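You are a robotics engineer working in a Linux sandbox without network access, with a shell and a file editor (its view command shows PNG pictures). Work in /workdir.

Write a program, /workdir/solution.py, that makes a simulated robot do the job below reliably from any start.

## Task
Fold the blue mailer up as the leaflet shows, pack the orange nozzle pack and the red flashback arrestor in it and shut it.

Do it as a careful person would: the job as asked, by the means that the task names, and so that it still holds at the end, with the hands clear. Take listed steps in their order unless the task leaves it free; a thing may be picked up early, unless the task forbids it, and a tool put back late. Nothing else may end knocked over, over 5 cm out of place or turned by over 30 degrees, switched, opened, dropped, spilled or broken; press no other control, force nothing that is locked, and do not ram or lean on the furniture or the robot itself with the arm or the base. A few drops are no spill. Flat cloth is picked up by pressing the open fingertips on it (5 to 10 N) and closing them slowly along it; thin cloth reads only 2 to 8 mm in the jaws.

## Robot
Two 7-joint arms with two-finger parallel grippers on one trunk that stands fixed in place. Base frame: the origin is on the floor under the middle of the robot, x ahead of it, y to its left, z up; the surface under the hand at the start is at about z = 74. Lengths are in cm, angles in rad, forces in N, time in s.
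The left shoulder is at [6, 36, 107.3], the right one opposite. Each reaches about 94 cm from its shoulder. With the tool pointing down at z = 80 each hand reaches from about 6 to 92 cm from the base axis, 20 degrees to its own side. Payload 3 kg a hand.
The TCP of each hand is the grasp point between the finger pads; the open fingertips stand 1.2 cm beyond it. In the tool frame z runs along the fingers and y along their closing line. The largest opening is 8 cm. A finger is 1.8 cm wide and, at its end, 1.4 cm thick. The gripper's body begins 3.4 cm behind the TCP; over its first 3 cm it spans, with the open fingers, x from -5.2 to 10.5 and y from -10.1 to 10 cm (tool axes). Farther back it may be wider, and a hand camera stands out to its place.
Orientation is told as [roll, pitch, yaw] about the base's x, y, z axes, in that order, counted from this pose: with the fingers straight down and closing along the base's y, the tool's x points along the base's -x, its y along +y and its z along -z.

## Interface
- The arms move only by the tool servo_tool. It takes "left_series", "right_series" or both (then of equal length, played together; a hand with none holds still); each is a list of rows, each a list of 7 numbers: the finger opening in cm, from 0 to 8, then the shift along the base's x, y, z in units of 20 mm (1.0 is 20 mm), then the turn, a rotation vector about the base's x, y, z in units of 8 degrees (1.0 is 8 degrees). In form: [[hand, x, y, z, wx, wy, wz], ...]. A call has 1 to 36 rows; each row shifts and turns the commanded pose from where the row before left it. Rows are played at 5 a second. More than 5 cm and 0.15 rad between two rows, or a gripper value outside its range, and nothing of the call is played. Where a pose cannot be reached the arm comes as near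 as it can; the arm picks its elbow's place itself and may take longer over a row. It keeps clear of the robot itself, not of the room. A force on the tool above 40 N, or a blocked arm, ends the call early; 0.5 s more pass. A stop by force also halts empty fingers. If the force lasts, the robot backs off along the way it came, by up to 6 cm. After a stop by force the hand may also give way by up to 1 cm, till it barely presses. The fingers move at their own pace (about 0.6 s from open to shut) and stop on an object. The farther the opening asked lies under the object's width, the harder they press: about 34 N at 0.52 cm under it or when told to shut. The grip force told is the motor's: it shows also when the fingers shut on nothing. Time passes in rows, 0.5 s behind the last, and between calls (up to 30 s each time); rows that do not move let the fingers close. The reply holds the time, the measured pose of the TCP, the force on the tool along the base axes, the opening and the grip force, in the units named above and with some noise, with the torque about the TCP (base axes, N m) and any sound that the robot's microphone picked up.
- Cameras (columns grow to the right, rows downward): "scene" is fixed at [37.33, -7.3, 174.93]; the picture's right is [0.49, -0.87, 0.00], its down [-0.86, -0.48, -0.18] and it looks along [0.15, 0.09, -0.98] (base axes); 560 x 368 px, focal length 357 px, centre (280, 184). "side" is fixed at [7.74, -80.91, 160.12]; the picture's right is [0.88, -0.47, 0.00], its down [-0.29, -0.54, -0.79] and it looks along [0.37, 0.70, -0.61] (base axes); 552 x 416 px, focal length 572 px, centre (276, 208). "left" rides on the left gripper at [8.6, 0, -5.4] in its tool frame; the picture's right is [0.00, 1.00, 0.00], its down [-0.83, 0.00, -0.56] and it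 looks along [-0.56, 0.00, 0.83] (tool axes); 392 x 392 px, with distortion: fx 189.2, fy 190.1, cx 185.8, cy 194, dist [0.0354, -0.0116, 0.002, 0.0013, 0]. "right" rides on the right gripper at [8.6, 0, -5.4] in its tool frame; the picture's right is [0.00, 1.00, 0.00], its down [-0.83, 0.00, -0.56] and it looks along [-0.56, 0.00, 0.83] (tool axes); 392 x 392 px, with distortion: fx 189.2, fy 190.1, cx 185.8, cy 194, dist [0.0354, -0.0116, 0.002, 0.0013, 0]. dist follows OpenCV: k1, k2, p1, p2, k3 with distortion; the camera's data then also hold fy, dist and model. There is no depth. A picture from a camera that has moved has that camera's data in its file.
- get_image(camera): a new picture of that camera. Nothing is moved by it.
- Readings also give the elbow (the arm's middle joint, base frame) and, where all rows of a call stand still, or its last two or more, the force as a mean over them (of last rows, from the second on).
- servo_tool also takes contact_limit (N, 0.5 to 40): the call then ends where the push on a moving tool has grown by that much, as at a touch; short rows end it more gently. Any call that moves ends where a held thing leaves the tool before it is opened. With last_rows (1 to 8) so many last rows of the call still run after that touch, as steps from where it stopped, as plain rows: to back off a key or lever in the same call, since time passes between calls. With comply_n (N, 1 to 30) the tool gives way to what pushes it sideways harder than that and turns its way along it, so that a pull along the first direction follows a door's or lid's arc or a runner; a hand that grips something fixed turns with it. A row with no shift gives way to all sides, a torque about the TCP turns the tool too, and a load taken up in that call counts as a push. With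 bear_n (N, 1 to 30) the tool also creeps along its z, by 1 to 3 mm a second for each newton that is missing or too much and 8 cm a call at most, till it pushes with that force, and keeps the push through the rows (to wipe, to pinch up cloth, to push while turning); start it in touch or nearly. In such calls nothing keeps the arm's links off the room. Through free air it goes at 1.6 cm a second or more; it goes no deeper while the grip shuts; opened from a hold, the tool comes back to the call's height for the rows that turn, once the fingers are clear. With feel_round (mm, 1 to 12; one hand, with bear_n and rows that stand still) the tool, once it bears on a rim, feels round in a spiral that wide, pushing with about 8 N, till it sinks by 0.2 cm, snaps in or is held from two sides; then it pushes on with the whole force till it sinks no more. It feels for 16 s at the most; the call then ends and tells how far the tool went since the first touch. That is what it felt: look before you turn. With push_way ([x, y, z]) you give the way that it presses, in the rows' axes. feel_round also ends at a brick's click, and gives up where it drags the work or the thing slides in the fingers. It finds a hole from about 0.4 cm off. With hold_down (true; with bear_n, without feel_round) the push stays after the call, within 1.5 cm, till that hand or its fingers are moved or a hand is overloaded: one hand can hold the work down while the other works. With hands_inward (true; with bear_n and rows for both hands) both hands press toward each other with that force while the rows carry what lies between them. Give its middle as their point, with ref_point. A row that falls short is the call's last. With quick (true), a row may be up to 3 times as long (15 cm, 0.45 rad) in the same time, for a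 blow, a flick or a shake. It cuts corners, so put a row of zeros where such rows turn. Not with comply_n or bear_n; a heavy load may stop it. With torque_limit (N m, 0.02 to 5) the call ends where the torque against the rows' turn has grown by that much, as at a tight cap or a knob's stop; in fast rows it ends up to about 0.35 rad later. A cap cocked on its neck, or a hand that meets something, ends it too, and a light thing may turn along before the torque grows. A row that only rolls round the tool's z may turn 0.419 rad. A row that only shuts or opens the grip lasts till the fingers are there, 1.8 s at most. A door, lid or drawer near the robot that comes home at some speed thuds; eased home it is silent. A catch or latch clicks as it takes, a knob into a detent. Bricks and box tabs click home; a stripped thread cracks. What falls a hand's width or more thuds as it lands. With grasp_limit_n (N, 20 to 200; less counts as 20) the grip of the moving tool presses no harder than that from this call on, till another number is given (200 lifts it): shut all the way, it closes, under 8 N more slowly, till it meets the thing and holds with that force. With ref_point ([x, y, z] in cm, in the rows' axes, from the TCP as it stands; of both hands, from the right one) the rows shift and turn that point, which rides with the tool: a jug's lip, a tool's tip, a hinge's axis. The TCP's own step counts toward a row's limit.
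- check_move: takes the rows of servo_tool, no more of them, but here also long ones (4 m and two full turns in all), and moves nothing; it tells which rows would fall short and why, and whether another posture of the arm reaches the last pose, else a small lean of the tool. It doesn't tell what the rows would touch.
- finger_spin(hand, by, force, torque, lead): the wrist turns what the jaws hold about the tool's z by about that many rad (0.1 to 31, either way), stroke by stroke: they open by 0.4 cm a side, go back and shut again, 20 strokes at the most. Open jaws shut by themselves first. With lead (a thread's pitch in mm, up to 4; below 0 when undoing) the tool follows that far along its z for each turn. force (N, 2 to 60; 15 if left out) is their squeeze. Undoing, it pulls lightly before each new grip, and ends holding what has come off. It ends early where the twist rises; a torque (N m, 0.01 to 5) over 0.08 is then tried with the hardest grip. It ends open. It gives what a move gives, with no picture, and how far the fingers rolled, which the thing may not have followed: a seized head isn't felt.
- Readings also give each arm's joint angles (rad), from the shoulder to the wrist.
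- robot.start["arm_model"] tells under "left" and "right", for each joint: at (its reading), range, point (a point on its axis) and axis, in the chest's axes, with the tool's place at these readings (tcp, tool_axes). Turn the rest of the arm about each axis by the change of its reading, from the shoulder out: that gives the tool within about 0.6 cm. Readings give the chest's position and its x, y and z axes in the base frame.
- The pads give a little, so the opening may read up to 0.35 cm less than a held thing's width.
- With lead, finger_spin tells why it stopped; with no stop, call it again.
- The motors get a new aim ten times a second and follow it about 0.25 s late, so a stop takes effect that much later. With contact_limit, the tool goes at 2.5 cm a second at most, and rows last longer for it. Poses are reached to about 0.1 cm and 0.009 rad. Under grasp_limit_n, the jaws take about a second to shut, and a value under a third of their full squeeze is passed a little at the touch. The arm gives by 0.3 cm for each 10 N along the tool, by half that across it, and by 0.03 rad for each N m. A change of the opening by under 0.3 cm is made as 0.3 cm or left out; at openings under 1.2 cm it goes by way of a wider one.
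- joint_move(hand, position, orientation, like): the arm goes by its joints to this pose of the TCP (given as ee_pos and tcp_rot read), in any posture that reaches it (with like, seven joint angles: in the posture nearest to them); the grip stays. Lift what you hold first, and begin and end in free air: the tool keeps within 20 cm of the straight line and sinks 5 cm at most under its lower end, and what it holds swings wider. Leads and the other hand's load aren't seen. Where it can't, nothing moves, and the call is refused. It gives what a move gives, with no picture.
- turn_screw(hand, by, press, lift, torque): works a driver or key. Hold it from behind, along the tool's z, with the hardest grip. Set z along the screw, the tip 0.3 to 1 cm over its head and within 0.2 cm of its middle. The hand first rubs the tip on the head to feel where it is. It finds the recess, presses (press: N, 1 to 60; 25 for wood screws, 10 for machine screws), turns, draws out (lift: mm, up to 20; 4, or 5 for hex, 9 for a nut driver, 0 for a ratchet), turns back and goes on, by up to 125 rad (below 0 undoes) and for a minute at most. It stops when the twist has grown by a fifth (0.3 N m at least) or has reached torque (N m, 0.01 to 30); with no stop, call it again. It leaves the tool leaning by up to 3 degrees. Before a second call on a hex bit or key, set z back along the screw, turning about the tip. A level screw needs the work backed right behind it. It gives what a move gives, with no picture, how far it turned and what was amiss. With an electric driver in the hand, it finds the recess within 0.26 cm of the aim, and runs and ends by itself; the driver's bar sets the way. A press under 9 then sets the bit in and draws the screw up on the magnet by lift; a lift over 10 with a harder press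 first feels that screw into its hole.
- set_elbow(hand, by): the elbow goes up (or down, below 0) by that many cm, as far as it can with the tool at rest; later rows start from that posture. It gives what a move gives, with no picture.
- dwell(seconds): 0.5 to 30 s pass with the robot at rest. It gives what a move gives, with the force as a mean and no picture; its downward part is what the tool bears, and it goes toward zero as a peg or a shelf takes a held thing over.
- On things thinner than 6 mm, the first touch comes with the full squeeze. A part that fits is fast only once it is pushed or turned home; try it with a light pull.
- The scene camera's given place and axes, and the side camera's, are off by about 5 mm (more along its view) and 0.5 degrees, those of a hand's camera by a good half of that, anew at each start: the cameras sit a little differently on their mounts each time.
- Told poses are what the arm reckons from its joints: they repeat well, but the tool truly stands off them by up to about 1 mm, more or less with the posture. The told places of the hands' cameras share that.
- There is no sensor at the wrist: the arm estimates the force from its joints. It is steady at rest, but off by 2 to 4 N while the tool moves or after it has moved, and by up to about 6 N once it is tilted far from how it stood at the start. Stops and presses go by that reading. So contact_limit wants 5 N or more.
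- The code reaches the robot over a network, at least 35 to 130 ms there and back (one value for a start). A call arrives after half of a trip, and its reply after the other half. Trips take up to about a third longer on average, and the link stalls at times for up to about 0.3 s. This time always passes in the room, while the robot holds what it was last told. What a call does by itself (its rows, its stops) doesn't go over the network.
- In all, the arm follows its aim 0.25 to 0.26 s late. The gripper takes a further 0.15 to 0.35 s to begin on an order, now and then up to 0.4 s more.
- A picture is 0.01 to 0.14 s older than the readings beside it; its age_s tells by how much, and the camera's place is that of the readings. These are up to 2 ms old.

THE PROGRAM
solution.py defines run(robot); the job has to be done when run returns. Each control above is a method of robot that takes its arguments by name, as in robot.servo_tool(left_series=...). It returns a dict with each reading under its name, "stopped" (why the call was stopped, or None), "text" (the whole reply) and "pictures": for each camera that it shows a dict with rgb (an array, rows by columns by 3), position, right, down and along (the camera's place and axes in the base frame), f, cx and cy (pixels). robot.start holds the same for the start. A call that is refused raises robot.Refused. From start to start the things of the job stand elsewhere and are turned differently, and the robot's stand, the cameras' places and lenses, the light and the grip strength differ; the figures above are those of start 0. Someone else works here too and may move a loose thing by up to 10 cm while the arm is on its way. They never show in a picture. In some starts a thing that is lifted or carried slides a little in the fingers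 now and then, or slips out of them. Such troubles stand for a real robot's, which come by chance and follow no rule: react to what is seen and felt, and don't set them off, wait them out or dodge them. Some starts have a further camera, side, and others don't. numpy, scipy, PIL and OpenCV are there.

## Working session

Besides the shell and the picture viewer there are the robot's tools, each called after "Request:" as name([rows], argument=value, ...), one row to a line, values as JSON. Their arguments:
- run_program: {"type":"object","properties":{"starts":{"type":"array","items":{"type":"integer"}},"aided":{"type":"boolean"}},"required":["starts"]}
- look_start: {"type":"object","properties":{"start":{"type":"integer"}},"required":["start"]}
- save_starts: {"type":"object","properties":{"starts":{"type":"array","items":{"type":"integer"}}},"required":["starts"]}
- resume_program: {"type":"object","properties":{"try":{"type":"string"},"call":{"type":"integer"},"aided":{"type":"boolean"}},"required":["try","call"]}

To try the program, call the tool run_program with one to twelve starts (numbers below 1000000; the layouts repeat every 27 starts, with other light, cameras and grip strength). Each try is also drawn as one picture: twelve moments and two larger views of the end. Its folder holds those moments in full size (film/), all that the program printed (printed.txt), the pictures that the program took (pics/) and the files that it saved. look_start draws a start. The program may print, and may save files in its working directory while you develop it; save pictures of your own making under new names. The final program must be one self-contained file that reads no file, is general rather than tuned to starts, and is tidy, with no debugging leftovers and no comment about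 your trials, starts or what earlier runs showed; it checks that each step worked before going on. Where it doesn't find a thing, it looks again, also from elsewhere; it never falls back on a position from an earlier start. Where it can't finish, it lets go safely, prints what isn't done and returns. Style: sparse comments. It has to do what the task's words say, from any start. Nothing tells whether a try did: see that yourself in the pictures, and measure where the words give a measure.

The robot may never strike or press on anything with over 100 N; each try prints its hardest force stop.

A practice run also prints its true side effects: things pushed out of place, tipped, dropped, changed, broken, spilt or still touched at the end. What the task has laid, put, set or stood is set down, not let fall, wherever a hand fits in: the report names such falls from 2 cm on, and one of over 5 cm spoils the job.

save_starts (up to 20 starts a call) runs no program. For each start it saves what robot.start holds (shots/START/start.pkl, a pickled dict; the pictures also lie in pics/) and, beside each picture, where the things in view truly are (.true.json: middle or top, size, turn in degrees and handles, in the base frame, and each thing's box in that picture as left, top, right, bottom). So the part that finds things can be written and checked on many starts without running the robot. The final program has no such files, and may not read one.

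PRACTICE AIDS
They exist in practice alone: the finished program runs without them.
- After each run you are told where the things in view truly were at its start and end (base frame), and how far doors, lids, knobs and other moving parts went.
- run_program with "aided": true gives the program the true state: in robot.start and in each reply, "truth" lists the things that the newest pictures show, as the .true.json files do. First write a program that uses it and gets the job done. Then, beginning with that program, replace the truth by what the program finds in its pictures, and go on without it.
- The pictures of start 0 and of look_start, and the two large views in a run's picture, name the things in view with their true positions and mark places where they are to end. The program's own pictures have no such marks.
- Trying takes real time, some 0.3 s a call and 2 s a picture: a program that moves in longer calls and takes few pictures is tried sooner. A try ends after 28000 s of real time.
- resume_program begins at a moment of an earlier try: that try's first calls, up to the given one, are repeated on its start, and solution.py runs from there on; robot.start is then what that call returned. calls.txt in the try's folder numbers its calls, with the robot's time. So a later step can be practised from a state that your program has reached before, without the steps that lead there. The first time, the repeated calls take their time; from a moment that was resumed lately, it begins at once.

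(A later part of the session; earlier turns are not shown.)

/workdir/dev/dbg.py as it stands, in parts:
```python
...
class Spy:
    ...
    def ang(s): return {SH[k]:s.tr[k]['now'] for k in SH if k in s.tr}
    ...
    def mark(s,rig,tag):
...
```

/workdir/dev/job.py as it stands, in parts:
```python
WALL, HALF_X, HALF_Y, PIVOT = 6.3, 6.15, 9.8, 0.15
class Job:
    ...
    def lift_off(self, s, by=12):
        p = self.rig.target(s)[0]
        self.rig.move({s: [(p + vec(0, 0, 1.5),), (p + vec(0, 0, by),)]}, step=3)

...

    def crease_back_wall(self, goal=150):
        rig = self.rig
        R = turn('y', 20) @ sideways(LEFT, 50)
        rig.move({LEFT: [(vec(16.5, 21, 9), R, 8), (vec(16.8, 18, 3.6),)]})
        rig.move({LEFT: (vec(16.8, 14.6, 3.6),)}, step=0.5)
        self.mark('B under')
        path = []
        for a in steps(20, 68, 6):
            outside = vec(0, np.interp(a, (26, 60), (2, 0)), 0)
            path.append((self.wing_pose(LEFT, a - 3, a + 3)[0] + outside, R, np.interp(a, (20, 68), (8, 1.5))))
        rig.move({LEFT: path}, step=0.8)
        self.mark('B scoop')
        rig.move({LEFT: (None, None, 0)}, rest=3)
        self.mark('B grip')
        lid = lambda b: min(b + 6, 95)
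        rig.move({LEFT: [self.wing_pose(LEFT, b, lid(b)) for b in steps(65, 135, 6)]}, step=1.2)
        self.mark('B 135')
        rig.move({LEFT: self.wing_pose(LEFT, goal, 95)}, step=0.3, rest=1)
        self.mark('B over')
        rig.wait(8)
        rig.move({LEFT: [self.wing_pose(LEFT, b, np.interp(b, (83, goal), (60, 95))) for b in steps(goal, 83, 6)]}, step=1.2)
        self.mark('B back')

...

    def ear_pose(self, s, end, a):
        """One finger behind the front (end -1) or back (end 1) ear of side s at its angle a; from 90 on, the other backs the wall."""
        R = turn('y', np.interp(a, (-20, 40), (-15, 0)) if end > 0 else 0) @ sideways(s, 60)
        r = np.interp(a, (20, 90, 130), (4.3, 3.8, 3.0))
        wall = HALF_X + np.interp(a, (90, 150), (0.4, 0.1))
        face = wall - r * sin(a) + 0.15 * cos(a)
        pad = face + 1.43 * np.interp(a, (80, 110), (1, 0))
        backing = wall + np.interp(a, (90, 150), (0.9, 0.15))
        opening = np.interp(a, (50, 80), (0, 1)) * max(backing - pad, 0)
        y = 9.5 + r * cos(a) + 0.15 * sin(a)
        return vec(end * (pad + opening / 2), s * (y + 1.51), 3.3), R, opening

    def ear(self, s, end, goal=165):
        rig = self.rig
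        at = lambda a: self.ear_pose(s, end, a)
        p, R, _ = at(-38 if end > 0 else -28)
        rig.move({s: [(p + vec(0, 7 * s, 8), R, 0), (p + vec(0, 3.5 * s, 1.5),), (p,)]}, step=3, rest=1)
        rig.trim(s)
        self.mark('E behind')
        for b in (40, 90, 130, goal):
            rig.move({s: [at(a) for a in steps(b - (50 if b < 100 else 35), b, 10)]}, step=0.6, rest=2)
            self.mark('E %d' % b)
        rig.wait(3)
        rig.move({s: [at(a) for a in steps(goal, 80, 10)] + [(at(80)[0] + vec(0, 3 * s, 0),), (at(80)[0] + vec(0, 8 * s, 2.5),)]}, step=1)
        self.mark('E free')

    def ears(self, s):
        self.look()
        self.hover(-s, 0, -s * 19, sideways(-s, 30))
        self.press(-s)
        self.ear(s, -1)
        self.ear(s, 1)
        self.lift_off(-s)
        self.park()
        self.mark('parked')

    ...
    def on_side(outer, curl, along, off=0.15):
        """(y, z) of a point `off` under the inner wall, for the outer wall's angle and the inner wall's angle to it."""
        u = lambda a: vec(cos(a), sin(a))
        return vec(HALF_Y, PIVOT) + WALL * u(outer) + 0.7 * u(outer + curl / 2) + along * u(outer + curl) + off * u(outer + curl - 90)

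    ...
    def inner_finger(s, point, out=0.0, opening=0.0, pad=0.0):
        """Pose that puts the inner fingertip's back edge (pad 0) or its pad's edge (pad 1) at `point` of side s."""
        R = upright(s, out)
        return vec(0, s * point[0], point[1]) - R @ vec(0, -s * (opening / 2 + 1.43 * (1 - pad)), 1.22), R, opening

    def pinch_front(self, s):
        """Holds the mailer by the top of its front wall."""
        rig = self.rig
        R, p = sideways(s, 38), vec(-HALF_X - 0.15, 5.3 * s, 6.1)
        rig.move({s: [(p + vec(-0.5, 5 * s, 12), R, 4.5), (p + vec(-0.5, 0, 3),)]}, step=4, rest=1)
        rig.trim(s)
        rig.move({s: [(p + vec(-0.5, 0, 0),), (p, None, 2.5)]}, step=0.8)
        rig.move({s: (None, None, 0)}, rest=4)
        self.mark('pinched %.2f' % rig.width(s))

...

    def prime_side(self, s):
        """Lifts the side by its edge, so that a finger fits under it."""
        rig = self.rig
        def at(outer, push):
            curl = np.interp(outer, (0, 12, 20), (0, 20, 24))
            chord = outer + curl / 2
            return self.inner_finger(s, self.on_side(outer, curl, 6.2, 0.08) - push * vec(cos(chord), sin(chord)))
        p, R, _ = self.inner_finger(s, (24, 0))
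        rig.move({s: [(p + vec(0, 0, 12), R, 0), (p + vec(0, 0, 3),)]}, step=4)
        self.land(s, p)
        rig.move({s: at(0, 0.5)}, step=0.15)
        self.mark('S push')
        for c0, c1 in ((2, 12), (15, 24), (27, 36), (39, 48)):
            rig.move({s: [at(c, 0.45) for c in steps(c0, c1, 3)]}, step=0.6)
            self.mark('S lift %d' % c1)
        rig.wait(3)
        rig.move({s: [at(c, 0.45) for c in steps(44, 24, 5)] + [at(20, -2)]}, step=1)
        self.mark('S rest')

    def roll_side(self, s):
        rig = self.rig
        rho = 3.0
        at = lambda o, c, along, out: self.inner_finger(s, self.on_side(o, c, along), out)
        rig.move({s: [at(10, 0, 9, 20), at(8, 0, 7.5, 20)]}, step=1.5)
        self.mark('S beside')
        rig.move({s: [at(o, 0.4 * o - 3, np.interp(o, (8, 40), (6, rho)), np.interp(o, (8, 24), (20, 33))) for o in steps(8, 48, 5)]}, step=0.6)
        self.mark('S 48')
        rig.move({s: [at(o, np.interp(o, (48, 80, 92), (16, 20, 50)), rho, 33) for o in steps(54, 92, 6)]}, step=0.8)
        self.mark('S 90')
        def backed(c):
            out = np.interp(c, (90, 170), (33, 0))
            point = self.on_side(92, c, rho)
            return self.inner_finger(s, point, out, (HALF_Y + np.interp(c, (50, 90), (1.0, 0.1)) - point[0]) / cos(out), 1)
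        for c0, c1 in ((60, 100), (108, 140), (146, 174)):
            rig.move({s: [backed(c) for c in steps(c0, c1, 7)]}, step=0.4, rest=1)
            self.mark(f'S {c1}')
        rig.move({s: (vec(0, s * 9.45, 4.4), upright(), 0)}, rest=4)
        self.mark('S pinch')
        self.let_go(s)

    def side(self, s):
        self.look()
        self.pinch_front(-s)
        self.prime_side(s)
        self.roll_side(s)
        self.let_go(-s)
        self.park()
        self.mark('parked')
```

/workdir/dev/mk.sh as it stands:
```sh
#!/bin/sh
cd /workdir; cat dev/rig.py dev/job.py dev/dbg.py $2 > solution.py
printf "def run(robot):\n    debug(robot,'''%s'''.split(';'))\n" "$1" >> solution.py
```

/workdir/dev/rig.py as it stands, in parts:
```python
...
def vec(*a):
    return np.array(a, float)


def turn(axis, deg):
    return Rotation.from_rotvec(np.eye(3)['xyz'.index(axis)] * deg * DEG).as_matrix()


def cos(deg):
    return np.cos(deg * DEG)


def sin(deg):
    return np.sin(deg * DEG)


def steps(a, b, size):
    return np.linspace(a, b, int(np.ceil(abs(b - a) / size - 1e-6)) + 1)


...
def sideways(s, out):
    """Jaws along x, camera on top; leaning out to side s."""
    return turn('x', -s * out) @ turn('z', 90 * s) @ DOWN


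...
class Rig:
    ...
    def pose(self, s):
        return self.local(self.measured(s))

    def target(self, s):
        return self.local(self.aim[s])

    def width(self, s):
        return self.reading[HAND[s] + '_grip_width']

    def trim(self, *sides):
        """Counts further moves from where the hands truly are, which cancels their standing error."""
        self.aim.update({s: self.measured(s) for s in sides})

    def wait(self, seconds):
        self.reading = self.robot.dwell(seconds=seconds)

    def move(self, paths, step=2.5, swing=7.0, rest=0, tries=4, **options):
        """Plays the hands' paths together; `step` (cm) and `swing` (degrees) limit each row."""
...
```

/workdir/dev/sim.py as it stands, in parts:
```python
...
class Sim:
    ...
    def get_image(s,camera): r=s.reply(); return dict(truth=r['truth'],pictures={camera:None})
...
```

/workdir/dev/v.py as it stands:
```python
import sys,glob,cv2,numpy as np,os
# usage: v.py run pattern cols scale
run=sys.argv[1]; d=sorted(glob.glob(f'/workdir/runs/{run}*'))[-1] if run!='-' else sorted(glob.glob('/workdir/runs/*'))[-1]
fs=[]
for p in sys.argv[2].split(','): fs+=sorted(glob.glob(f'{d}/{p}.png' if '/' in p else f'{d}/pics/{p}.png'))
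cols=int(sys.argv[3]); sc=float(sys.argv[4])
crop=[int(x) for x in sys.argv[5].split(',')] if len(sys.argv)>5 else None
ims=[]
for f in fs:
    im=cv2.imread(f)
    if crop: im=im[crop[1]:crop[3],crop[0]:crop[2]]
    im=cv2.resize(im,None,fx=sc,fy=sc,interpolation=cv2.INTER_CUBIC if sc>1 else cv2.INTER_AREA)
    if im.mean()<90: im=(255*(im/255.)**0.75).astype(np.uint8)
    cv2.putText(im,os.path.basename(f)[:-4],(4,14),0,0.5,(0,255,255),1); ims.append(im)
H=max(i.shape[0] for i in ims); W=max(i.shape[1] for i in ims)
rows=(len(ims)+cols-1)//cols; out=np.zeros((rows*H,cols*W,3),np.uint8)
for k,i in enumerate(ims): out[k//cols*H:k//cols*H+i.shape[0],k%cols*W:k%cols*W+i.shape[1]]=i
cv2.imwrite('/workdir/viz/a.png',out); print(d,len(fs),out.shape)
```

Request:
resume_program(try="034_start0", call=95, aided=true)

```text
start 0: the program ran to its end; ended at 292 s after 12 calls; force stops 0; side effects: mailer front is still touched; picture: runs/035_start0/film.png
truly, at the start (base frame, cm): blue mailer middle [47.5, 8.0, 74.1], turned -90.0 degrees; orange nozzle pack middle [52.2, 41.3, 74.9], turned 89.0 degrees; blue mailer inside top [47.9, 8.0, 74.3], turned -90.0 degrees; red flashback arrestor middle [57.6, -24.7, 75.0], turned -64.0 degrees; blue mailer left inner wall middle [47.5, 27.9, 74.1], turned to 0.0 degrees (shut 90.0, open 0.0); blue mailer left wall top middle [47.5, 24.5, 74.1], turned to 0.0 degrees (shut 90.0, open 0.0); blue mailer right wall top middle [47.5, -8.5, 74.1], turned to 0.0 degrees (shut 90.0, open 0.0); blue mailer right outer wall middle [47.5, -5.0, 74.1], turned to 0.0 degrees (shut 90.0, open 0.0); blue mailer right inner wall middle [47.5, -11.9, 74.1], turned to 0.0 degrees (shut 90.0, open 0.0); blue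 mailer left outer wall middle [47.5, 21.0, 74.1], turned to 0.0 degrees (shut 90.0, open 0.0); blue mailer left front ear middle [38.3, 20.3, 74.1], turned to -0.0 degrees (shut 90.0, open 0.0); blue mailer right back ear middle [56.7, -4.2, 74.1], turned to 0.0 degrees (shut 90.0, open 0.0); blue mailer right front ear middle [38.3, -4.2, 74.1], turned to -0.0 degrees (shut 90.0, open 0.0); blue mailer left back ear middle [56.7, 20.3, 74.1], turned to 0.0 degrees (shut 90.0, open 0.0); blue mailer back wall middle [56.8, 8.0, 74.1], turned to -0.0 degrees (shut 90.0, open 0.0); blue mailer front wall middle [38.2, 8.0, 74.1], turned to 0.0 degrees (shut 90.0, open 0.0)
truly, at the end (base frame, cm): blue mailer middle [48.4, 8.1, 74.2], turned -86.0 degrees; orange nozzle pack middle [52.2, 41.3, 74.9], turned 89.0 degrees; blue mailer inside top [48.8, 8.1, 74.3], turned -86.0 degrees; red flashback arrestor middle [57.6, -24.7, 75.0], turned -64.0 degrees; blue mailer right front ear middle [45.6, -1.4, 77.2], turned to 94.6 degrees (shut 90.0, open 0.0); blue mailer front wall middle [42.3, 7.7, 77.3], turned to 89.7 degrees (shut 90.0, open 0.0); blue mailer left inner wall middle [47.6, 19.5, 81.5], turned to 66.1 degrees (shut 90.0, open 0.0); blue mailer right back ear middle [53.2, -0.9, 77.7], turned to 95.2 degrees (shut 90.0, open 0.0); blue mailer right outer wall middle [49.3, -4.9, 74.2], turned to 0.3 degrees (shut 90.0, open 0.0); blue mailer left wall top middle [47.5, 22.0, 79.4], turned to 28.3 degrees (shut 90.0, open 0.0); blue mailer left back ear middle [51.9, 17.9, 77.7], turned to 87.9 degrees (shut 90.0, open 0.0); blue mailer left lid wing middle [59.5, 19.9, 84.6], turned to 0.3 degrees (shut 90.0, open 0.0); blue mailer left front ear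 middle [44.4, 17.1, 77.2], turned to 93.6 degrees (shut 90.0, open 0.0); blue mailer left outer wall middle [47.6, 19.9, 76.6], turned to 50.5 degrees (shut 90.0, open 0.0); blue mailer right wall top middle [49.6, -8.4, 74.2], turned to -0.4 degrees (shut 90.0, open 0.0); blue mailer back wall middle [55.2, 8.6, 77.2], turned to 77.4 degrees (shut 90.0, open 0.0)
truly, parts that move: blue mailer left inner wall turns from 90 (shut) to 0 (open) degrees: 0 at the start, -1.3 to 113.8 on the way, 66.1 at the end; blue mailer left wall top turns from 90 (shut) to 0 (open) degrees: 0 at the start, -0.5 to 53.6 on the way, 28.3 at the end; blue mailer right wall top turns from 90 (shut) to 0 (open) degrees: 0 at the start, -0.4 to 0 on the way, -0.4 at the end; blue mailer right outer wall turns from 90 (shut) to 0 (open) degrees: 0 at the start, 0 to 0.3 on the way, 0.3 at the end; blue mailer right inner wall turns from 90 (shut) to 0 (open) degrees: 0 at the start, 0 to 0.4 on the way, 0.3 at the end; blue mailer left outer wall turns from 90 (shut) to 0 (open) degrees: 0 at the start, 0 to 90.7 on the way, 50.5 at the end; blue mailer left front ear turns from 90 (shut) to 0 (open) degrees: -0 at the start, -0 to 98.3 on the way, 93.6 at the end; blue mailer right back ear turns from 90 (shut) to 0 (open) degrees: 0 at the start, 0 to 95.4 on the way, 95.2 at the end
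[1] S 147 w3.18 le0.11,-0.07,0.14 F=90 B=76 lFe=95 lBe=89 lO=89 lT=30 lI=107 rFe=95 rBe=95 @48.4,8.1,-0.1 y4
[3] S 160 w2.83 le0.09,-0.20,0.37 lI=111
[5] S 174 w2.66 le0.07,-0.36,0.53 lT=34 lI=113 @48.4,8.2,-0.1 y4
[7] S pinch w2.42 le0.07,-0.46,0.76 B=78 lT=36
p_force: 33.7
right_joint angles: [0.918, 0.443, -0.148, 2.29, 1.702, 0.545, 0.712]
right_elbow: [19.69, -20.11, 132.32]
left joints allow a turn about the tool's z of: [4.887, -2.094]
chest position: [-0.04, -0.03, 107.3]
chest axes: [[1.0, 0.0, 0.0004], [0.0, 1.0, 0.0002], [-0.0004, -0.0002, 1.0]]
[9] open lFe=94 lT=40 lI=108 @48.4,8.2,0.0 y4
[10] off lO=50 lT=28 lI=66 @48.4,8.1,0.0 y4
== done x1 calls 12
```

```bash
cd /workdir; python3 dev/v.py 035 '*' 3 1.1
```

```text
/workdir/runs/035_start0 6 (862, 1293, 3)
```

View /workdir/viz/a.png

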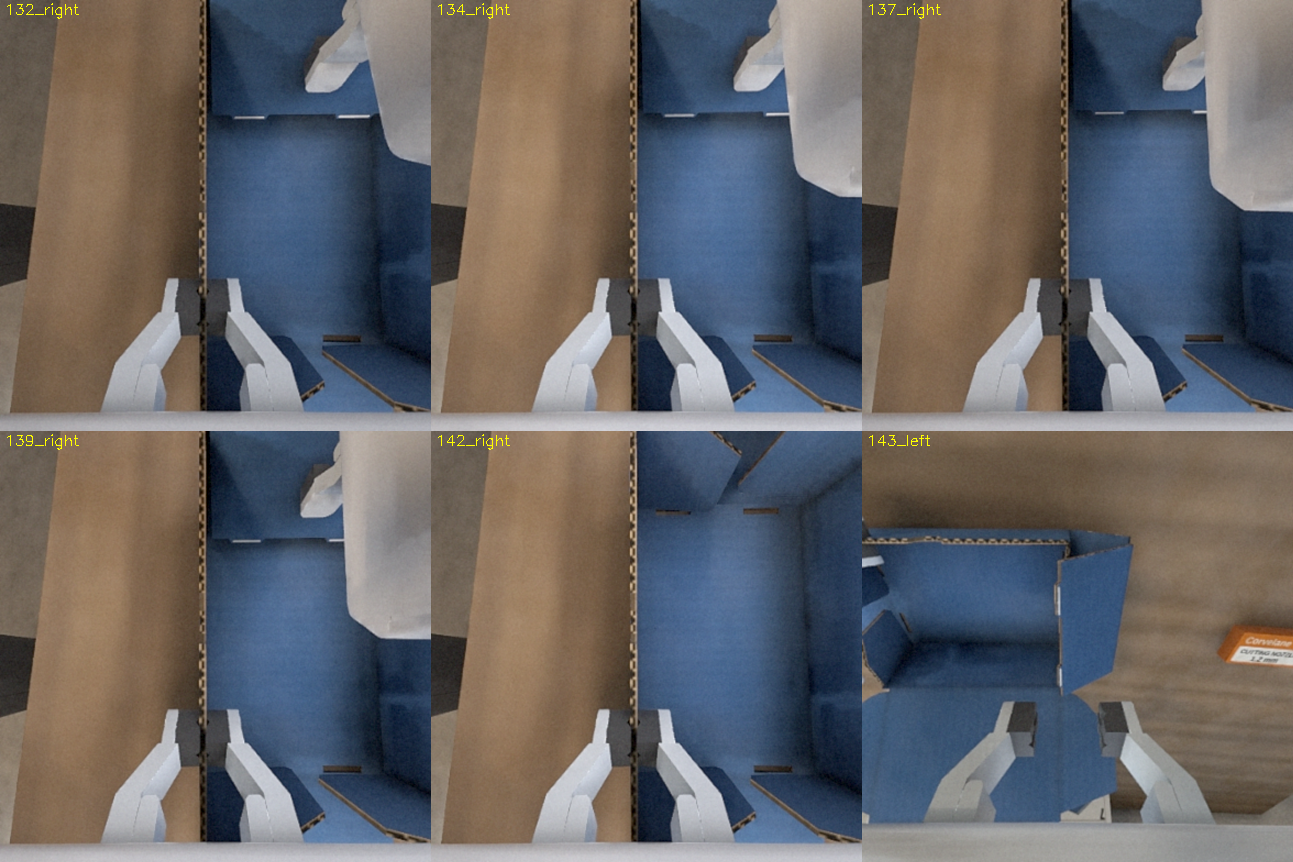

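```bash
cd /workdir; sed -i 's/def crease_back_wall(self, goal=150)/def crease_back_wall(self, goal=164)/' dev/job.py; sh dev/mk.sh 'back_wall;front_wall'
```

```text
(no output)
```

Request:
run_program(starts=[0], aided=true)

```text
start 0: the program ran to its end; ended at 117 s after 40 calls; force stops 0; side effects: none; picture: runs/036_start0/film.png
truly, at the start (base frame, cm): blue mailer middle [47.5, 8.0, 74.1], turned -90.0 degrees; orange nozzle pack middle [52.2, 41.3, 74.9], turned 89.0 degrees; blue mailer inside top [47.9, 8.0, 74.3], turned -90.0 degrees; red flashback arrestor middle [57.6, -24.7, 75.0], turned -64.0 degrees; blue mailer left inner wall middle [47.5, 27.9, 74.1], turned to 0.0 degrees (shut 90.0, open 0.0); blue mailer left wall top middle [47.5, 24.5, 74.1], turned to 0.0 degrees (shut 90.0, open 0.0); blue mailer right wall top middle [47.5, -8.5, 74.1], turned to 0.0 degrees (shut 90.0, open 0.0); blue mailer right outer wall middle [47.5, -5.0, 74.1], turned to 0.0 degrees (shut 90.0, open 0.0); blue mailer right inner wall middle [47.5, -11.9, 74.1], turned to 0.0 degrees (shut 90.0, open 0.0); blue mailer left outer wall middle [47.5, 21.0, 74.1], turned to 0.0 degrees (shut 90.0, open 0.0); blue mailer left front ear middle [38.3, 20.3, 74.1], turned to -0.0 degrees (shut 90.0, open 0.0); blue mailer right back ear middle [56.7, -4.2, 74.1], turned to 0.0 degrees (shut 90.0, open 0.0); blue mailer right front ear middle [38.3, -4.2, 74.1], turned to -0.0 degrees (shut 90.0, open 0.0); blue mailer left back ear middle [56.7, 20.3, 74.1], turned to 0.0 degrees (shut 90.0, open 0.0); blue mailer back wall middle [56.8, 8.0, 74.1], turned to -0.0 degrees (shut 90.0, open 0.0); blue mailer front wall middle [38.2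, 8.0, 74.1], turned to 0.0 degrees (shut 90.0, open 0.0)
truly, at the end (base frame, cm): blue mailer middle [48.8, 8.1, 74.2], turned -89.0 degrees; orange nozzle pack middle [52.2, 41.3, 74.9], turned 89.0 degrees; blue mailer inside top [49.2, 8.2, 74.3], turned -89.0 degrees; red flashback arrestor middle [57.6, -24.7, 75.0], turned -64.0 degrees; blue mailer left lid wing middle [58.1, 19.4, 85.5], turned to -0.7 degrees (shut 90.0, open 0.0); blue mailer right lid wing middle [58.5, -2.7, 85.5], turned to -0.0 degrees (shut 90.0, open 0.0); blue mailer left inner wall middle [48.3, 28.1, 74.1], turned to 0.1 degrees (shut 90.0, open 0.0); blue mailer right front ear middle [42.4, -4.2, 77.1], turned to -0.9 degrees (shut 90.0, open 0.0); blue mailer right inner wall middle [49.2, -11.8, 74.2], turned to -0.0 degrees (shut 90.0, open 0.0); blue mailer left front ear middle [41.9, 20.2, 77.1], turned to -0.9 degrees (shut 90.0, open 0.0); blue mailer left wall top middle [48.4, 24.6, 74.2], turned to -0.1 degrees (shut 90.0, open 0.0); blue mailer right wall top middle [49.1, -8.3, 74.2], turned to -0.0 degrees (shut 90.0, open 0.0); blue mailer left outer wall middle [48.5, 21.1, 74.2], turned to 0.0 degrees (shut 90.0, open 0.0); blue mailer left back ear middle [56.6, 19.8, 77.2], turned to -43.7 degrees (shut 90.0, open 0.0); blue mailer right outer wall middle [49.1, -4.9, 74.2], turned to 0.0 degrees (shut 90.0, open 0.0); blue mailer right back ear middle [57.1, -3.2, 77.2], turned to -43.7 degrees (shut 90.0, open 0.0)
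truly, parts that move: blue mailer left inner wall turns from 90 (shut) to 0 (open) degrees: 0 at the start, 0 to 0.2 on the way, 0.1 at the end; blue mailer left wall top turns from 90 (shut) to 0 (open) degrees: 0 at the start, -0.2 to 0 on the way, -0.1 at the end; blue mailer right wall top turns from 90 (shut) to 0 (open) degrees: 0 at the start, 0 to 0 on the way, -0 at the end; blue mailer right outer wall turns from 90 (shut) to 0 (open) degrees: 0 at the start, 0 to 0.6 on the way, 0 at the end; blue mailer right inner wall turns from 90 (shut) to 0 (open) degrees: 0 at the start, 0 to 0 on the way, -0 at the end; blue mailer left outer wall turns from 90 (shut) to 0 (open) degrees: 0 at the start, 0 to 0.5 on the way, 0 at the end; blue mailer left front ear turns from 90 (shut) to 0 (open) degrees: -0 at the start, -9.9 to 0.2 on the way, -0.9 at the end; blue mailer right back ear turns from 90 (shut) to 0 (open) degrees: 0 at the start, -77.3 to 0 on the way, -43.7 at the end
[6] height 0.25 re-0.02,0.05,0.57  @47.6,8.1,-0.1 y0
[7] height 0.07 
[8] B push le0.40,0.22,0.11  @47.5,8.1,-0.1 y0
[9] B 56 le0.13,0.17,0.18 B=45 Lid=14 lW=8 @47.5,8.2,-0.1 y1
[10] B rest B=10 lW=1 @47.5,8.2,-0.1 y0
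[12] B under Lid=-1
[13] B scoop re-0.19,0.11,0.58 B=59 Lid=8 lW=6 @47.3,8.1,0.0 y0
[14] B grip B=63 lW=0 @47.3,8.1,-0.1 y0
[15] B 135 le-0.10,-0.12,0.29 B=131 Lid=-35 @47.4,8.2,-0.1 y1
[16] B over le-0.19,-0.12,0.39 B=160 Lid=-65 lBe=-75 rBe=-75
[18] B back le-0.24,0.01,-0.07 B=85 Lid=-26 lBe=-44 rBe=-44
[21] F held re-0.04,0.02,0.58 
[22] F tilt le-0.17,-0.07,-0.07 F=60 Lid=-64 @44.3,8.2,5.4 y1 t61
[26] F down le-0.16,-0.03,0.00 F=31 B=92 Lid=-33 @48.3,8.2,0.0 y0
[29] B free le-0.14,0.06,-0.10 B=90 @48.3,8.2,-0.1 y0
[30] parked le-0.17,-0.06,-0.17 re0.11,0.04,-0.02 F=31? B=90? Lid=-33? lBe=-44 rBe=-44
== done back_wall calls 30
[33] F under le-0.04,-0.05,0.59  @48.4,8.1,-0.1 y0
[34] F 70 le0.14,-0.06,0.59 re-0.00,-0.06,0.12 F=64 @48.7,8.1,0.0 y1
[35] F 134 re0.07,0.08,0.30 F=125 @48.8,8.1,-0.1 y1
[36] F over re0.09,0.06,0.52 F=139 lFe=-8 rFe=-8
[38] F free F=82 lFe=-1 rFe=-1
[40] parked re0.13,-0.08,0.06 F=82? B=90? Lid=-33? lBe=-44 rBe=-44 @48.8,8.1,0.0 y1
== done front_wall calls 40
```

```bash
cd /workdir; python3 - <<'E'
s=open('dev/job.py').read()
old=s[s.index("    def ear_pose"):s.index("    def ears")]
new='''    def ear_pose(self, s, end, a):
        """One finger behind the front (end -1) or back (end 1) ear of side s at its angle a; from 90 on, the other backs the wall."""
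        R = sideways(s, np.interp(a, (-20, 40), (66, 60)))
        r = np.interp(a, (0, 20, 90, 130), (5.75, 4.4, 3.8, 3.0))
        wall = HALF_X + np.interp(a, (90, 150), (0.4 if end < 0 else 0.2, 0.1))
        face = wall - r * sin(a) + 0.15 * cos(a)
        pad = face + 1.43 * np.interp(a, (80, 110), (1, 0))
        backing = wall + np.interp(a, (90, 150), (0.9, 0.15))
        opening = np.interp(a, (50, 80), (0, 1)) * max(backing - pad, 0)
        y = 9.5 + r * cos(a) + 0.15 * sin(a) - np.interp(a, (0, 20), (1.1, 0))
        return vec(end * (pad + opening / 2), s * (y + 1.51), np.interp(a, (-20, 40), (3.7, 3.3))), R, opening

    def ear(self, s, end, goal=165):
        rig = self.rig
        at = lambda a: self.ear_pose(s, end, a)
        first = -46 if end > 0 else -10
        p, R, _ = at(first)
        p = p + vec(end, 0, 0)
        rig.move({s: [(p + vec(0, 7 * s, 8), R, 0), (p + vec(0, 3.5 * s, 1.5),), (p,)]}, step=3, rest=1)
        rig.trim(s)
        self.mark('E behind')
        rig.move({s: [at(a) for a in steps(first, goal, 10)]}, step=0.6, rest=2)
        self.mark('E over')
        rig.wait(3)
        rig.move({s: [at(a) for a in steps(goal, 80, 10)] + [(at(80)[0] + vec(0, 3 * s, 0),), (at(80)[0] + vec(0, 8 * s, 2.5),)]}, step=1)
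        self.mark('E free')

'''
s=s.replace(old,new); open('dev/job.py','w').write(s)
E
dev/mm 0 'ears(1)' B=90,Lid=-33,lBe=-44,rBe=-44,F=82
```

```text
[3] E behind F=77 B=82 Lid=-33 lBe=-42 rBe=-42 @47.5,8.0,0.1 y0 || 
[4] E over le-0.02,0.12,0.01 F=88 lFe=164 @47.5,8.0,0.0 y0 || l.tip+|F=2.6 l.tip-|lFe=2.5 
[6] E free F=76 lFe=88 @47.5,8.0,0.1 y0 || l.tip+|F=2.9 l.tip-|lFe=1.7 
[7] E behind  || 
[9] E over le0.01,0.13,0.01 B=88 Lid=-25 lBe=164 @47.5,8.0,0.0 y0 || l.tip+|lBe=1.9 l.tip-|B=2.8 
[11] E free B=82 lBe=88 || l.tip+|lBe=1.7 l.tip-|B=2.0 
[13] parked F=76 B=82 Lid=-27 lFe=88 lBe=88 rBe=-42 || 
== done ears(1) calls 13
  clr E behind l.blk|table=0.8
  clr E over l.blk|table=0.8
```

```bash
cd /workdir; sh dev/mk.sh 'ears(1);ears(-1);side(1)'
```

```text
(no output)
```

Request:
resume_program(try="036_start0", call=40, aided=true)

```text
start 0: the program ran to its end; ended at 287 s after 52 calls; force stops 0; side effects: none; picture: runs/037_start0/film.png
truly, at the start (base frame, cm): blue mailer middle [47.5, 8.0, 74.1], turned -90.0 degrees; orange nozzle pack middle [52.2, 41.3, 74.9], turned 89.0 degrees; blue mailer inside top [47.9, 8.0, 74.3], turned -90.0 degrees; red flashback arrestor middle [57.6, -24.7, 75.0], turned -64.0 degrees; blue mailer left inner wall middle [47.5, 27.9, 74.1], turned to 0.0 degrees (shut 90.0, open 0.0); blue mailer left wall top middle [47.5, 24.5, 74.1], turned to 0.0 degrees (shut 90.0, open 0.0); blue mailer right wall top middle [47.5, -8.5, 74.1], turned to 0.0 degrees (shut 90.0, open 0.0); blue mailer right outer wall middle [47.5, -5.0, 74.1], turned to 0.0 degrees (shut 90.0, open 0.0); blue mailer right inner wall middle [47.5, -11.9, 74.1], turned to 0.0 degrees (shut 90.0, open 0.0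); blue mailer left outer wall middle [47.5, 21.0, 74.1], turned to 0.0 degrees (shut 90.0, open 0.0); blue mailer left front ear middle [38.3, 20.3, 74.1], turned to -0.0 degrees (shut 90.0, open 0.0); blue mailer right back ear middle [56.7, -4.2, 74.1], turned to 0.0 degrees (shut 90.0, open 0.0); blue mailer right front ear middle [38.3, -4.2, 74.1], turned to -0.0 degrees (shut 90.0, open 0.0); blue mailer left back ear middle [56.7, 20.3, 74.1], turned to 0.0 degrees (shut 90.0, open 0.0); blue mailer back wall middle [56.8, 8.0, 74.1], turned to -0.0 degrees (shut 90.0, open 0.0); blue mailer front wall middle [38.2, 8.0, 74.1], turned to 0.0 degrees (shut 90.0, open 0.0)
truly, at the end (base frame, cm): blue mailer middle [48.6, 8.1, 74.1], turned -89.0 degrees; orange nozzle pack middle [52.2, 41.3, 74.9], turned 89.0 degrees; blue mailer inside top [49.0, 8.1, 74.3], turned -89.0 degrees; red flashback arrestor middle [57.6, -24.7, 75.0], turned -64.0 degrees; blue mailer left lid wing middle [59.5, 19.3, 84.9], turned to -0.6 degrees (shut 90.0, open 0.0); blue mailer right lid wing middle [59.9, -2.7, 84.9], turned to -0.0 degrees (shut 90.0, open 0.0); blue mailer left inner wall middle [48.2, 27.9, 75.1], turned to -1.4 degrees (shut 90.0, open 0.0); blue mailer right inner wall middle [49.0, -11.8, 74.2], turned to 0.3 degrees (shut 90.0, open 0.0); blue mailer left wall top middle [48.3, 24.5, 74.8], turned to -1.1 degrees (shut 90.0, open 0.0); blue mailer right wall top middle [49.0, -8.4, 74.2], turned to -0.3 degrees (shut 90.0, open 0.0); blue mailer left front ear middle [44.7, 17.4, 77.5], turned to 91.2 degrees (shut 90.0, open 0.0); blue mailer right front ear middle [45.0, -1.3, 77.5], turned to 94.5 degrees (shut 90.0, open 0.0); blue mailer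 left back ear middle [52.3, 17.6, 77.5], turned to 90.7 degrees (shut 90.0, open 0.0); blue mailer left outer wall middle [48.4, 21.1, 74.5], turned to 5.9 degrees (shut 90.0, open 0.0); blue mailer right back ear middle [52.7, -1.1, 77.5], turned to 94.1 degrees (shut 90.0, open 0.0); blue mailer right outer wall middle [48.9, -4.9, 74.2], turned to 0.1 degrees (shut 90.0, open 0.0)
truly, parts that move: blue mailer left inner wall turns from 90 (shut) to 0 (open) degrees: 0 at the start, -1.4 to 13.2 on the way, -1.4 at the end; blue mailer left wall top turns from 90 (shut) to 0 (open) degrees: 0 at the start, -1.1 to 14.1 on the way, -1.1 at the end; blue mailer right wall top turns from 90 (shut) to 0 (open) degrees: 0 at the start, -0.4 to 0 on the way, -0.3 at the end; blue mailer right outer wall turns from 90 (shut) to 0 (open) degrees: 0 at the start, 0 to 0.6 on the way, 0.1 at the end; blue mailer right inner wall turns from 90 (shut) to 0 (open) degrees: 0 at the start, 0 to 0.5 on the way, 0.3 at the end; blue mailer left outer wall turns from 90 (shut) to 0 (open) degrees: 0 at the start, 0 to 21.7 on the way, 5.9 at the end; blue mailer left front ear turns from 90 (shut) to 0 (open) degrees: -0 at the start, -9.9 to 164.7 on the way, 91.2 at the end; blue mailer right back ear turns from 90 (shut) to 0 (open) degrees: 0 at the start, -77.3 to 164.6 on the way, 94.1 at the end
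[3] E behind re-0.09,0.02,0.56 F=82 B=90? Lid=-33? lBe=-44 rBe=-44 @48.8,8.1,0.0 y1
[4] E over le0.02,0.10,0.01 re0.02,0.01,0.55 F=86 lFe=165 @49.0,8.1,-0.1 y1
[6] E free lFe=94 @49.0,8.1,0.0 y1
[7] E behind 
[9] E over Lid=-35 lBe=166 @48.8,8.1,0.0 y1
[11] E free B=88? lBe=95
[13] parked F=86? B=88? Lid=-35? lFe=94 lBe=95 rBe=-44 @48.8,8.1,-0.1 y1
== done ears(1) calls 13
[16] E behind le0.05,0.02,0.56 F=80 B=84? @48.8,8.1,0.0 y1
[17] E over F=88 rFe=172 @49.0,8.1,0.0 y2
[19] E free F=86? rFe=95 @49.0,8.1,-0.1 y2
[20] E behind 
[22] E over B=88 rBe=165 @48.8,8.2,-0.1 y1
[24] E free rBe=94 @48.7,8.1,-0.1 y1
[26] parked le0.03,-0.16,0.06 F=86? B=88? Lid=-34? lFe=94 lBe=95 rFe=95 rBe=94 @48.7,8.1,0.0 y1
== done ears(-1) calls 26
[29] pinched 0.28 F=90 B=84 @48.6,8.1,0.0 y1
[32] height 0.25 
[33] height 0.12 
[34] S push re0.05,-0.13,0.15  @48.6,7.9,0.0 y1
[35] S lift 12 lO=12 lT=10 lI=9
[36] S lift 24 lO=22 lT=14 lI=13 @48.6,8.0,0.0 y1
[37] S lift 36 re0.05,0.05,0.14 lO=6 lT=-1 lI=-1 @48.6,8.1,0.0 y1
[38] S lift 48 
[40] S rest 
[41] S beside 
[42] S 48 
[43] S 90 
[44] S 100 
[45] S 140  @48.7,8.1,0.0 y1
[46] S 174 le-0.08,-0.13,0.05  @48.6,8.1,0.0 y1
[47] S pinch le-0.06,-0.16,0.25 lFe=91 lBe=91 @48.7,8.0,0.0 y1
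[52] parked le-0.06,-0.16,0.01 F=83? B=82? Lid=-35? lFe=91 lBe=91 lO=6 rFe=94 rBe=94 @48.6,8.1,-0.1 y1
== done side(1) calls 52
```

```bash
cd /workdir; python3 - <<'E'
s=open('dev/job.py').read()
old=s[s.index("    def prime_side"):s.index("        self.mark('S 48')")]
new='''    def roll_side(self, s):
        """The other hand tips the mailer, so that a finger fits under side s; this then raises it and rolls it over the ears."""
        rig = self.rig
        rho = 3.0
        at = lambda o, c, along, out: self.inner_finger(s, self.on_side(o, c, along), out)
        held, edge = rig.target(-s), vec(0, -s * HALF_Y, 0)
        tipped = lambda a: (edge + turn('x', s * a) @ (held[0] - edge), turn('x', s * a) @ held[1])
        p, R, _ = self.inner_finger(s, (24.3, 1.5), 22)
        rig.move({s: [(p + vec(0, 0, 12), R, 0), (p + vec(0, 0, 1),), (p,)]}, step=4)
        rig.trim(s)
        rig.move({-s: tipped(8)}, swing=2, rest=1)
        self.mark('S tipped')
        rig.move({s: self.inner_finger(s, (21.9, 2.0), 30)}, step=0.5)
        self.mark('S under')
        rising = lambda o: at(o, 0.4 * o - 3, np.interp(o, (8, 40), (5.5, rho)), 33)
        rig.move({s: [rising(o) for o in (15, 20, 25, 30)], -s: [tipped(a) for a in (6, 4, 2, 0)]}, step=0.5)
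        self.mark('S level')
        rig.move({s: [rising(o) for o in steps(36, 48, 6)]}, step=0.6)
'''
s=s.replace(old,new).replace("        self.prime_side(s)\n","");open('dev/job.py','w').write(s)
E
dev/mm 0 'side(1)' B=96,Lid=-33,lBe=97,rBe=97,lFe=97,rFe=97,F=88
```

```text
[3] pinched 0.28 F=90 B=81 Lid=-31 lFe=92 lBe=92 rFe=92 rBe=92 @47.4,8.0,0.0 y0 || r.tip+|F=18 r.tip-|F=19
[5] S tipped rO=8 @47.3,7.9,1.3 y0 t8 || r.tip+|F=18 r.tip-|F=19
[6] S under  || r.tip+|F=18 r.tip-|F=19
[7] S level le0.00,0.11,0.03 lO=22 lT=18 lI=11 rO=2 @47.3,7.9,0.0 y0 || l.shank-|lI=3 r.tip+|F=18 r.tip-|F=19
[8] S 48 lO=39 lT=26 || l.shank-|lI=2.7 l.tip-|lI=2.0 r.tip+|F=18 r.tip-|F=19
[9] S 90 lO=90 lT=38 @47.3,7.9,0.0 y-0 || l.tip-|lI=2.7 lO|lFe=4 lT|lBe=0.3 r.tip+|F=18 r.tip-|F=19
[10] S 100 le-0.02,0.03,0.10 lBe=98 lT=68 lI=29 || l.tip+|lO=3 l.tip-|lI=3 lBe|lI=0.8 lO|lFe=4 lT|lBe=4 r.tip+|F=18 r.tip-|F=19
[11] S 140 le-0.02,0.02,0.19 lBe=93 lT=59 lI=79 || l.tip+|lO=1.5 lBe|lI=18 lO|lFe=3 lT|lBe=22 r.tip+|F=18 r.tip-|F=19
[12] S 174 le-0.05,-0.01,0.41 lFe=90 lBe=90 lT=49 lI=119 || l.tip+|lO=7 lBe|lI=37 lFe|lI=1.7 lO|lBe=1.6 lO|lFe=0.3 lT|lBe=110 r.tip+|F=18 r.tip-|F=19
  NOTE a click
[13] S pinch re-0.02,-0.05,0.15 B=84 lT=88 lI=94 @47.3,7.9,-0.0 y0 || l.tip+|lO=38 l.tip-|lI=38 lBe|lI=51 lFe|lI=21 lO|lFe=1.4 lT|lBe=222 r.tip+|F=19 r.tip-|F=19
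[18] parked F=90 B=85 Lid=-30 lFe=90 lBe=90 lO=89 lT=85 lI=90 rFe=91 rBe=91 rO=2 @47.2,7.8,0.0 y0 || l.tip-|lI=1.1 lBe|lI=9 lFe|lI=3 lO|lFe=0.4 lT|lBe=97 r.tip+|F=18 r.tip-|F=19
== done side(1) calls 18
  clr S tipped l.tip+|zoneL=-0.6
  clr S under l.body|zoneL=-1.5 l.body|table=0.6
  clr S level l.body|zoneL=-1.0
  clr S 140 l.l5w|r.l5w=1.0
  clr S 174 l.l5w|r.l5w=0.9
  clr S pinch l.l5w|r.l5w=1.4
  clr parked l.l5w|r.l5w=1.3
```

```bash
cd /workdir; python3 - <<'E'
s=open('dev/job.py').read()
s=s.replace("(24.3, 1.5), 22)","(24.3, 4.0), 30)").replace("tipped(8)}","tipped(12)}").replace("(21.9, 2.0), 30)","(21.5, 4.0), 30)").replace("(15, 20, 25, 30)], -s: [tipped(a) for a in (6, 4, 2, 0)]","(21, 24, 27, 30)], -s: [tipped(a) for a in (9, 6, 3, 0)]").replace("sideways(s, 38), vec(-HALF_X - 0.15","sideways(s, 44), vec(-HALF_X - 0.15")
open('dev/job.py','w').write(s)
E
dev/mm 0 'side(1)' B=99,Lid=-33,lBe=97,rBe=97,lFe=97,rFe=97,F=88;  sh dev/mk.sh 'side(1)'; grep -c . runs/037_start0/calls.txt; sed -n 60,70p runs/037_start0/calls.txt
```

```text
[3] pinched 0.28 F=90 B=83 Lid=-29 lFe=92 lBe=92 rFe=92 rBe=92 @47.4,8.0,0.0 y0 || r.tip+|F=18 r.tip-|F=19
[5] S tipped rO=12 @47.3,7.8,2.0 y0 t12 || r.tip+|F=18 r.tip-|F=19
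[6] S under  || r.tip+|F=18 r.tip-|F=19
[7] S level lO=28 lT=12 lI=9 rO=2 @47.3,7.9,0.0 y0 || l.shank-|lI=6 r.tip+|F=18 r.tip-|F=19
[8] S 48 lO=40 lT=24 || l.shank-|lI=2.7 l.tip-|lI=1.9 r.tip+|F=18 r.tip-|F=19
[9] S 90 lO=90 lT=37 lI=11 @47.3,7.8,0.0 y-0 || l.tip-|lI=2.7 lO|lFe=3 r.tip+|F=18 r.tip-|F=19
[10] S 100 lBe=97 lT=71 lI=25 @47.3,7.9,0.0 y-0 || l.tip+|lO=3 l.tip-|lI=3 lO|lFe=4 lT|lBe=4 r.tip+|F=18 r.tip-|F=19
[11] S 140 le-0.02,0.02,0.17 lBe=93 lT=67 lI=71 || l.tip+|lO=0.7 lBe|lI=13 lO|lFe=2.7 lT|lBe=18 r.tip+|F=18 r.tip-|F=19
[12] S 174 lFe=90 lBe=90 lT=61 lI=110 || l.tip+|lO=6 lBe|lI=22 lFe|lI=0.8 lO|lBe=0.7 lT|lBe=56 r.tip+|F=18 r.tip-|F=19
  NOTE a click
[13] S pinch le0.02,-0.06,0.48 re-0.05,-0.03,0.19 B=84 lT=87 lI=94 @47.3,7.8,-0.0 y-0 || l.tip+|lO=37 l.tip-|lI=37 lBe|lI=2.7 lFe|lI=6 lO|lBe=5 lO|lFe=2.9 lT|lBe=179 r.tip+|F=18 r.tip-|F=19
[18] parked F=86 B=84 Lid=-29 lFe=90 lBe=90 lO=89 lT=84 lI=90 rFe=91 rBe=91 rO=2 @47.2,7.8,0.0 y0 || l.tip-|lI=1.9 lO|lBe=4 lT|lBe=132 lT|lFe=0.7 r.tip+|F=18 r.tip-|F=19
== done side(1) calls 18
  clr S level l.body|zoneL=0.5
  clr S 174 l.l5w|r.cam=1.9
  clr S pinch l.l5w|r.cam=1.7
  clr parked l.l5w|r.cam=1.7
92
60 198.8 s servo_tool
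61 207.1 s servo_tool
62 209.2 s servo_tool
63 212.8 s dwell
64 217.2 s servo_tool
65 218.8 s servo_tool
66 222.6 s servo_tool
67 226.7 s servo_tool
68 228.8 s servo_tool
69 230.8 s servo_tool
70 233.0 s servo_tool
```

Request:
resume_program(try="037_start0", call=66, aided=true)

```text
start 0: the program ran to its end; ended at 265 s after 18 calls; force stops 0; side effects: none; picture: runs/038_start0/film.png
truly, at the start (base frame, cm): blue mailer middle [47.5, 8.0, 74.1], turned -90.0 degrees; orange nozzle pack middle [52.2, 41.3, 74.9], turned 89.0 degrees; blue mailer inside top [47.9, 8.0, 74.3], turned -90.0 degrees; red flashback arrestor middle [57.6, -24.7, 75.0], turned -64.0 degrees; blue mailer left inner wall middle [47.5, 27.9, 74.1], turned to 0.0 degrees (shut 90.0, open 0.0); blue mailer left wall top middle [47.5, 24.5, 74.1], turned to 0.0 degrees (shut 90.0, open 0.0); blue mailer right wall top middle [47.5, -8.5, 74.1], turned to 0.0 degrees (shut 90.0, open 0.0); blue mailer right outer wall middle [47.5, -5.0, 74.1], turned to 0.0 degrees (shut 90.0, open 0.0); blue mailer right inner wall middle [47.5, -11.9, 74.1], turned to 0.0 degrees (shut 90.0, open 0.0); blue mailer left outer wall middle [47.5, 21.0, 74.1], turned to 0.0 degrees (shut 90.0, open 0.0); blue mailer left front ear middle [38.3, 20.3, 74.1], turned to -0.0 degrees (shut 90.0, open 0.0); blue mailer right back ear middle [56.7, -4.2, 74.1], turned to 0.0 degrees (shut 90.0, open 0.0); blue mailer right front ear middle [38.3, -4.2, 74.1], turned to -0.0 degrees (shut 90.0, open 0.0); blue mailer left back ear middle [56.7, 20.3, 74.1], turned to 0.0 degrees (shut 90.0, open 0.0); blue mailer back wall middle [56.8, 8.0, 74.1], turned to -0.0 degrees (shut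 90.0, open 0.0); blue mailer front wall middle [38.2, 8.0, 74.1], turned to 0.0 degrees (shut 90.0, open 0.0)
truly, at the end (base frame, cm): blue mailer middle [48.7, 8.1, 74.1], turned -89.0 degrees; orange nozzle pack middle [52.2, 41.3, 74.9], turned 89.0 degrees; blue mailer inside top [49.1, 8.1, 74.3], turned -89.0 degrees; red flashback arrestor middle [57.6, -24.7, 75.0], turned -64.0 degrees; blue mailer left inner wall middle [48.5, 19.4, 81.7], turned to 34.4 degrees (shut 90.0, open 0.0); blue mailer left wall top middle [48.5, 21.8, 79.3], turned to 54.6 degrees (shut 90.0, open 0.0); blue mailer left lid wing middle [59.0, 19.2, 85.1], turned to -0.6 degrees (shut 90.0, open 0.0); blue mailer right lid wing middle [59.3, -2.8, 85.2], turned to -0.0 degrees (shut 90.0, open 0.0); blue mailer right inner wall middle [48.9, -11.9, 74.3], turned to 0.3 degrees (shut 90.0, open 0.0); blue mailer left outer wall middle [48.5, 19.9, 76.6], turned to 50.4 degrees (shut 90.0, open 0.0); blue mailer right wall top middle [48.9, -8.4, 74.2], turned to 0.5 degrees (shut 90.0, open 0.0); blue mailer left front ear middle [44.7, 17.5, 77.5], turned to 89.3 degrees (shut 90.0, open 0.0); blue mailer right front ear middle [45.0, -1.3, 77.5], turned to 94.3 degrees (shut 90.0, open 0.0); blue mailer left back ear middle [52.2, 17.7, 77.4], turned to 88.8 degrees (shut 90.0, open 0.0); blue mailer right back ear middle [52.4, -1.2, 77.4], turned to 93.9 degrees (shut 90.0, open 0.0); blue mailer right outer wall middle [48.8, -4.9, 74.2], turned to 0.6 degrees (shut 90.0, open 0.0)
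truly, parts that move: blue mailer left inner wall turns from 90 (shut) to 0 (open) degrees: 0 at the start, 0 to 62.6 on the way, 34.4 at the end; blue mailer left wall top turns from 90 (shut) to 0 (open) degrees: 0 at the start, -0.5 to 98.4 on the way, 54.6 at the end; blue mailer right wall top turns from 90 (shut) to 0 (open) degrees: 0 at the start, -0.4 to 0.5 on the way, 0.5 at the end; blue mailer right outer wall turns from 90 (shut) to 0 (open) degrees: 0 at the start, 0 to 11 on the way, 0.6 at the end; blue mailer right inner wall turns from 90 (shut) to 0 (open) degrees: 0 at the start, 0 to 0.5 on the way, 0.3 at the end; blue mailer left outer wall turns from 90 (shut) to 0 (open) degrees: 0 at the start, 0 to 90.7 on the way, 50.4 at the end; blue mailer left front ear turns from 90 (shut) to 0 (open) degrees: -0 at the start, -0.9 to 164.7 on the way, 89.3 at the end; blue mailer right back ear turns from 90 (shut) to 0 (open) degrees: 0 at the start, -43.7 to 164.6 on the way, 93.9 at the end
[3] pinched 0.28 F=90 B=84 Lid=-35 lFe=94 lBe=95 rFe=94 rBe=94 @48.6,8.1,0.0 y1
[5] S tipped rO=11 @48.6,7.8,2.0 y1 t11
[6] S under  @48.5,7.8,1.9 y1 t11
[7] S level re0.01,-0.11,0.12 lO=27 lT=12 lI=11 rO=1 @48.6,8.0,0.0 y1
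[8] S 48 lO=40 lT=21 @48.7,7.9,0.0 y1
[9] S 90 re0.00,-0.19,0.06 lFe=98 lO=91 lT=34 @48.7,7.9,0.0 y0
[10] S 100 lFe=94 lT=83 @48.7,8.0,0.0 y0
[11] S 140 le0.08,-0.02,0.11 lT=91 lI=45 @48.7,8.0,-0.1 y0
[12] S 174 le0.07,-0.11,0.35 B=86 lFe=91 lBe=91 lT=98 lI=62 @48.7,8.1,-0.1 y1
[13] S pinch le0.07,-0.30,0.65 
[18] parked le0.12,-0.02,0.00 F=83? B=85? Lid=-35? lFe=89 lBe=89 lO=50 lT=55 lI=34 rFe=94 rBe=94
== done side(1) calls 18
```

```bash
cd /workdir; cat > dev/x1.py <<'E'
def x1(self,s=1):
    rig=self.rig; rho=3.0; rig.opening[-s]=0
    def backed(c,rho=3.0):
        out = np.interp(c, (90, 170), (33, 0))
        point = self.on_side(92, c, rho)
        return self.inner_finger(s, point, out, (HALF_Y + np.interp(c, (50, 90), (1.0, 0.1)) - point[0]) / cos(out), 1)
    def rep(t):
        self.mark(f'{t} w%.2f F'%rig.width(s)+str(rig.reading['left_wrist_force'])+' g%.0f '%rig.reading['left_grip_force']+str(rig.pose(s)[0])+str({k:v for k,v in rig.robot.ang().items() if k in('lO','lT','lI')})); rig.robot.get_image(camera='right')
    rep('0')
    for c,rho in ((147,2.9),(153,2.7),(159,2.5),(165,2.3),(171,2.1),(177,2.0)):
        rig.move({s: backed(c,rho)}, step=0.3, rest=2)
        rep(f'S {c}')
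    rig.move({s: (None, None, 0)}, rest=4)
    rep('pinch'); rig.robot.get_image(camera='left')
    rig.move({s: (None, None, 3)}, rest=4); self.mark('open')
    self.lift_off(s); self.mark('off');rig.robot.get_image(camera='right')
Job.x1=x1
E
sh dev/mk.sh 'x1' dev/x1.py
```

```text
(no output)
```

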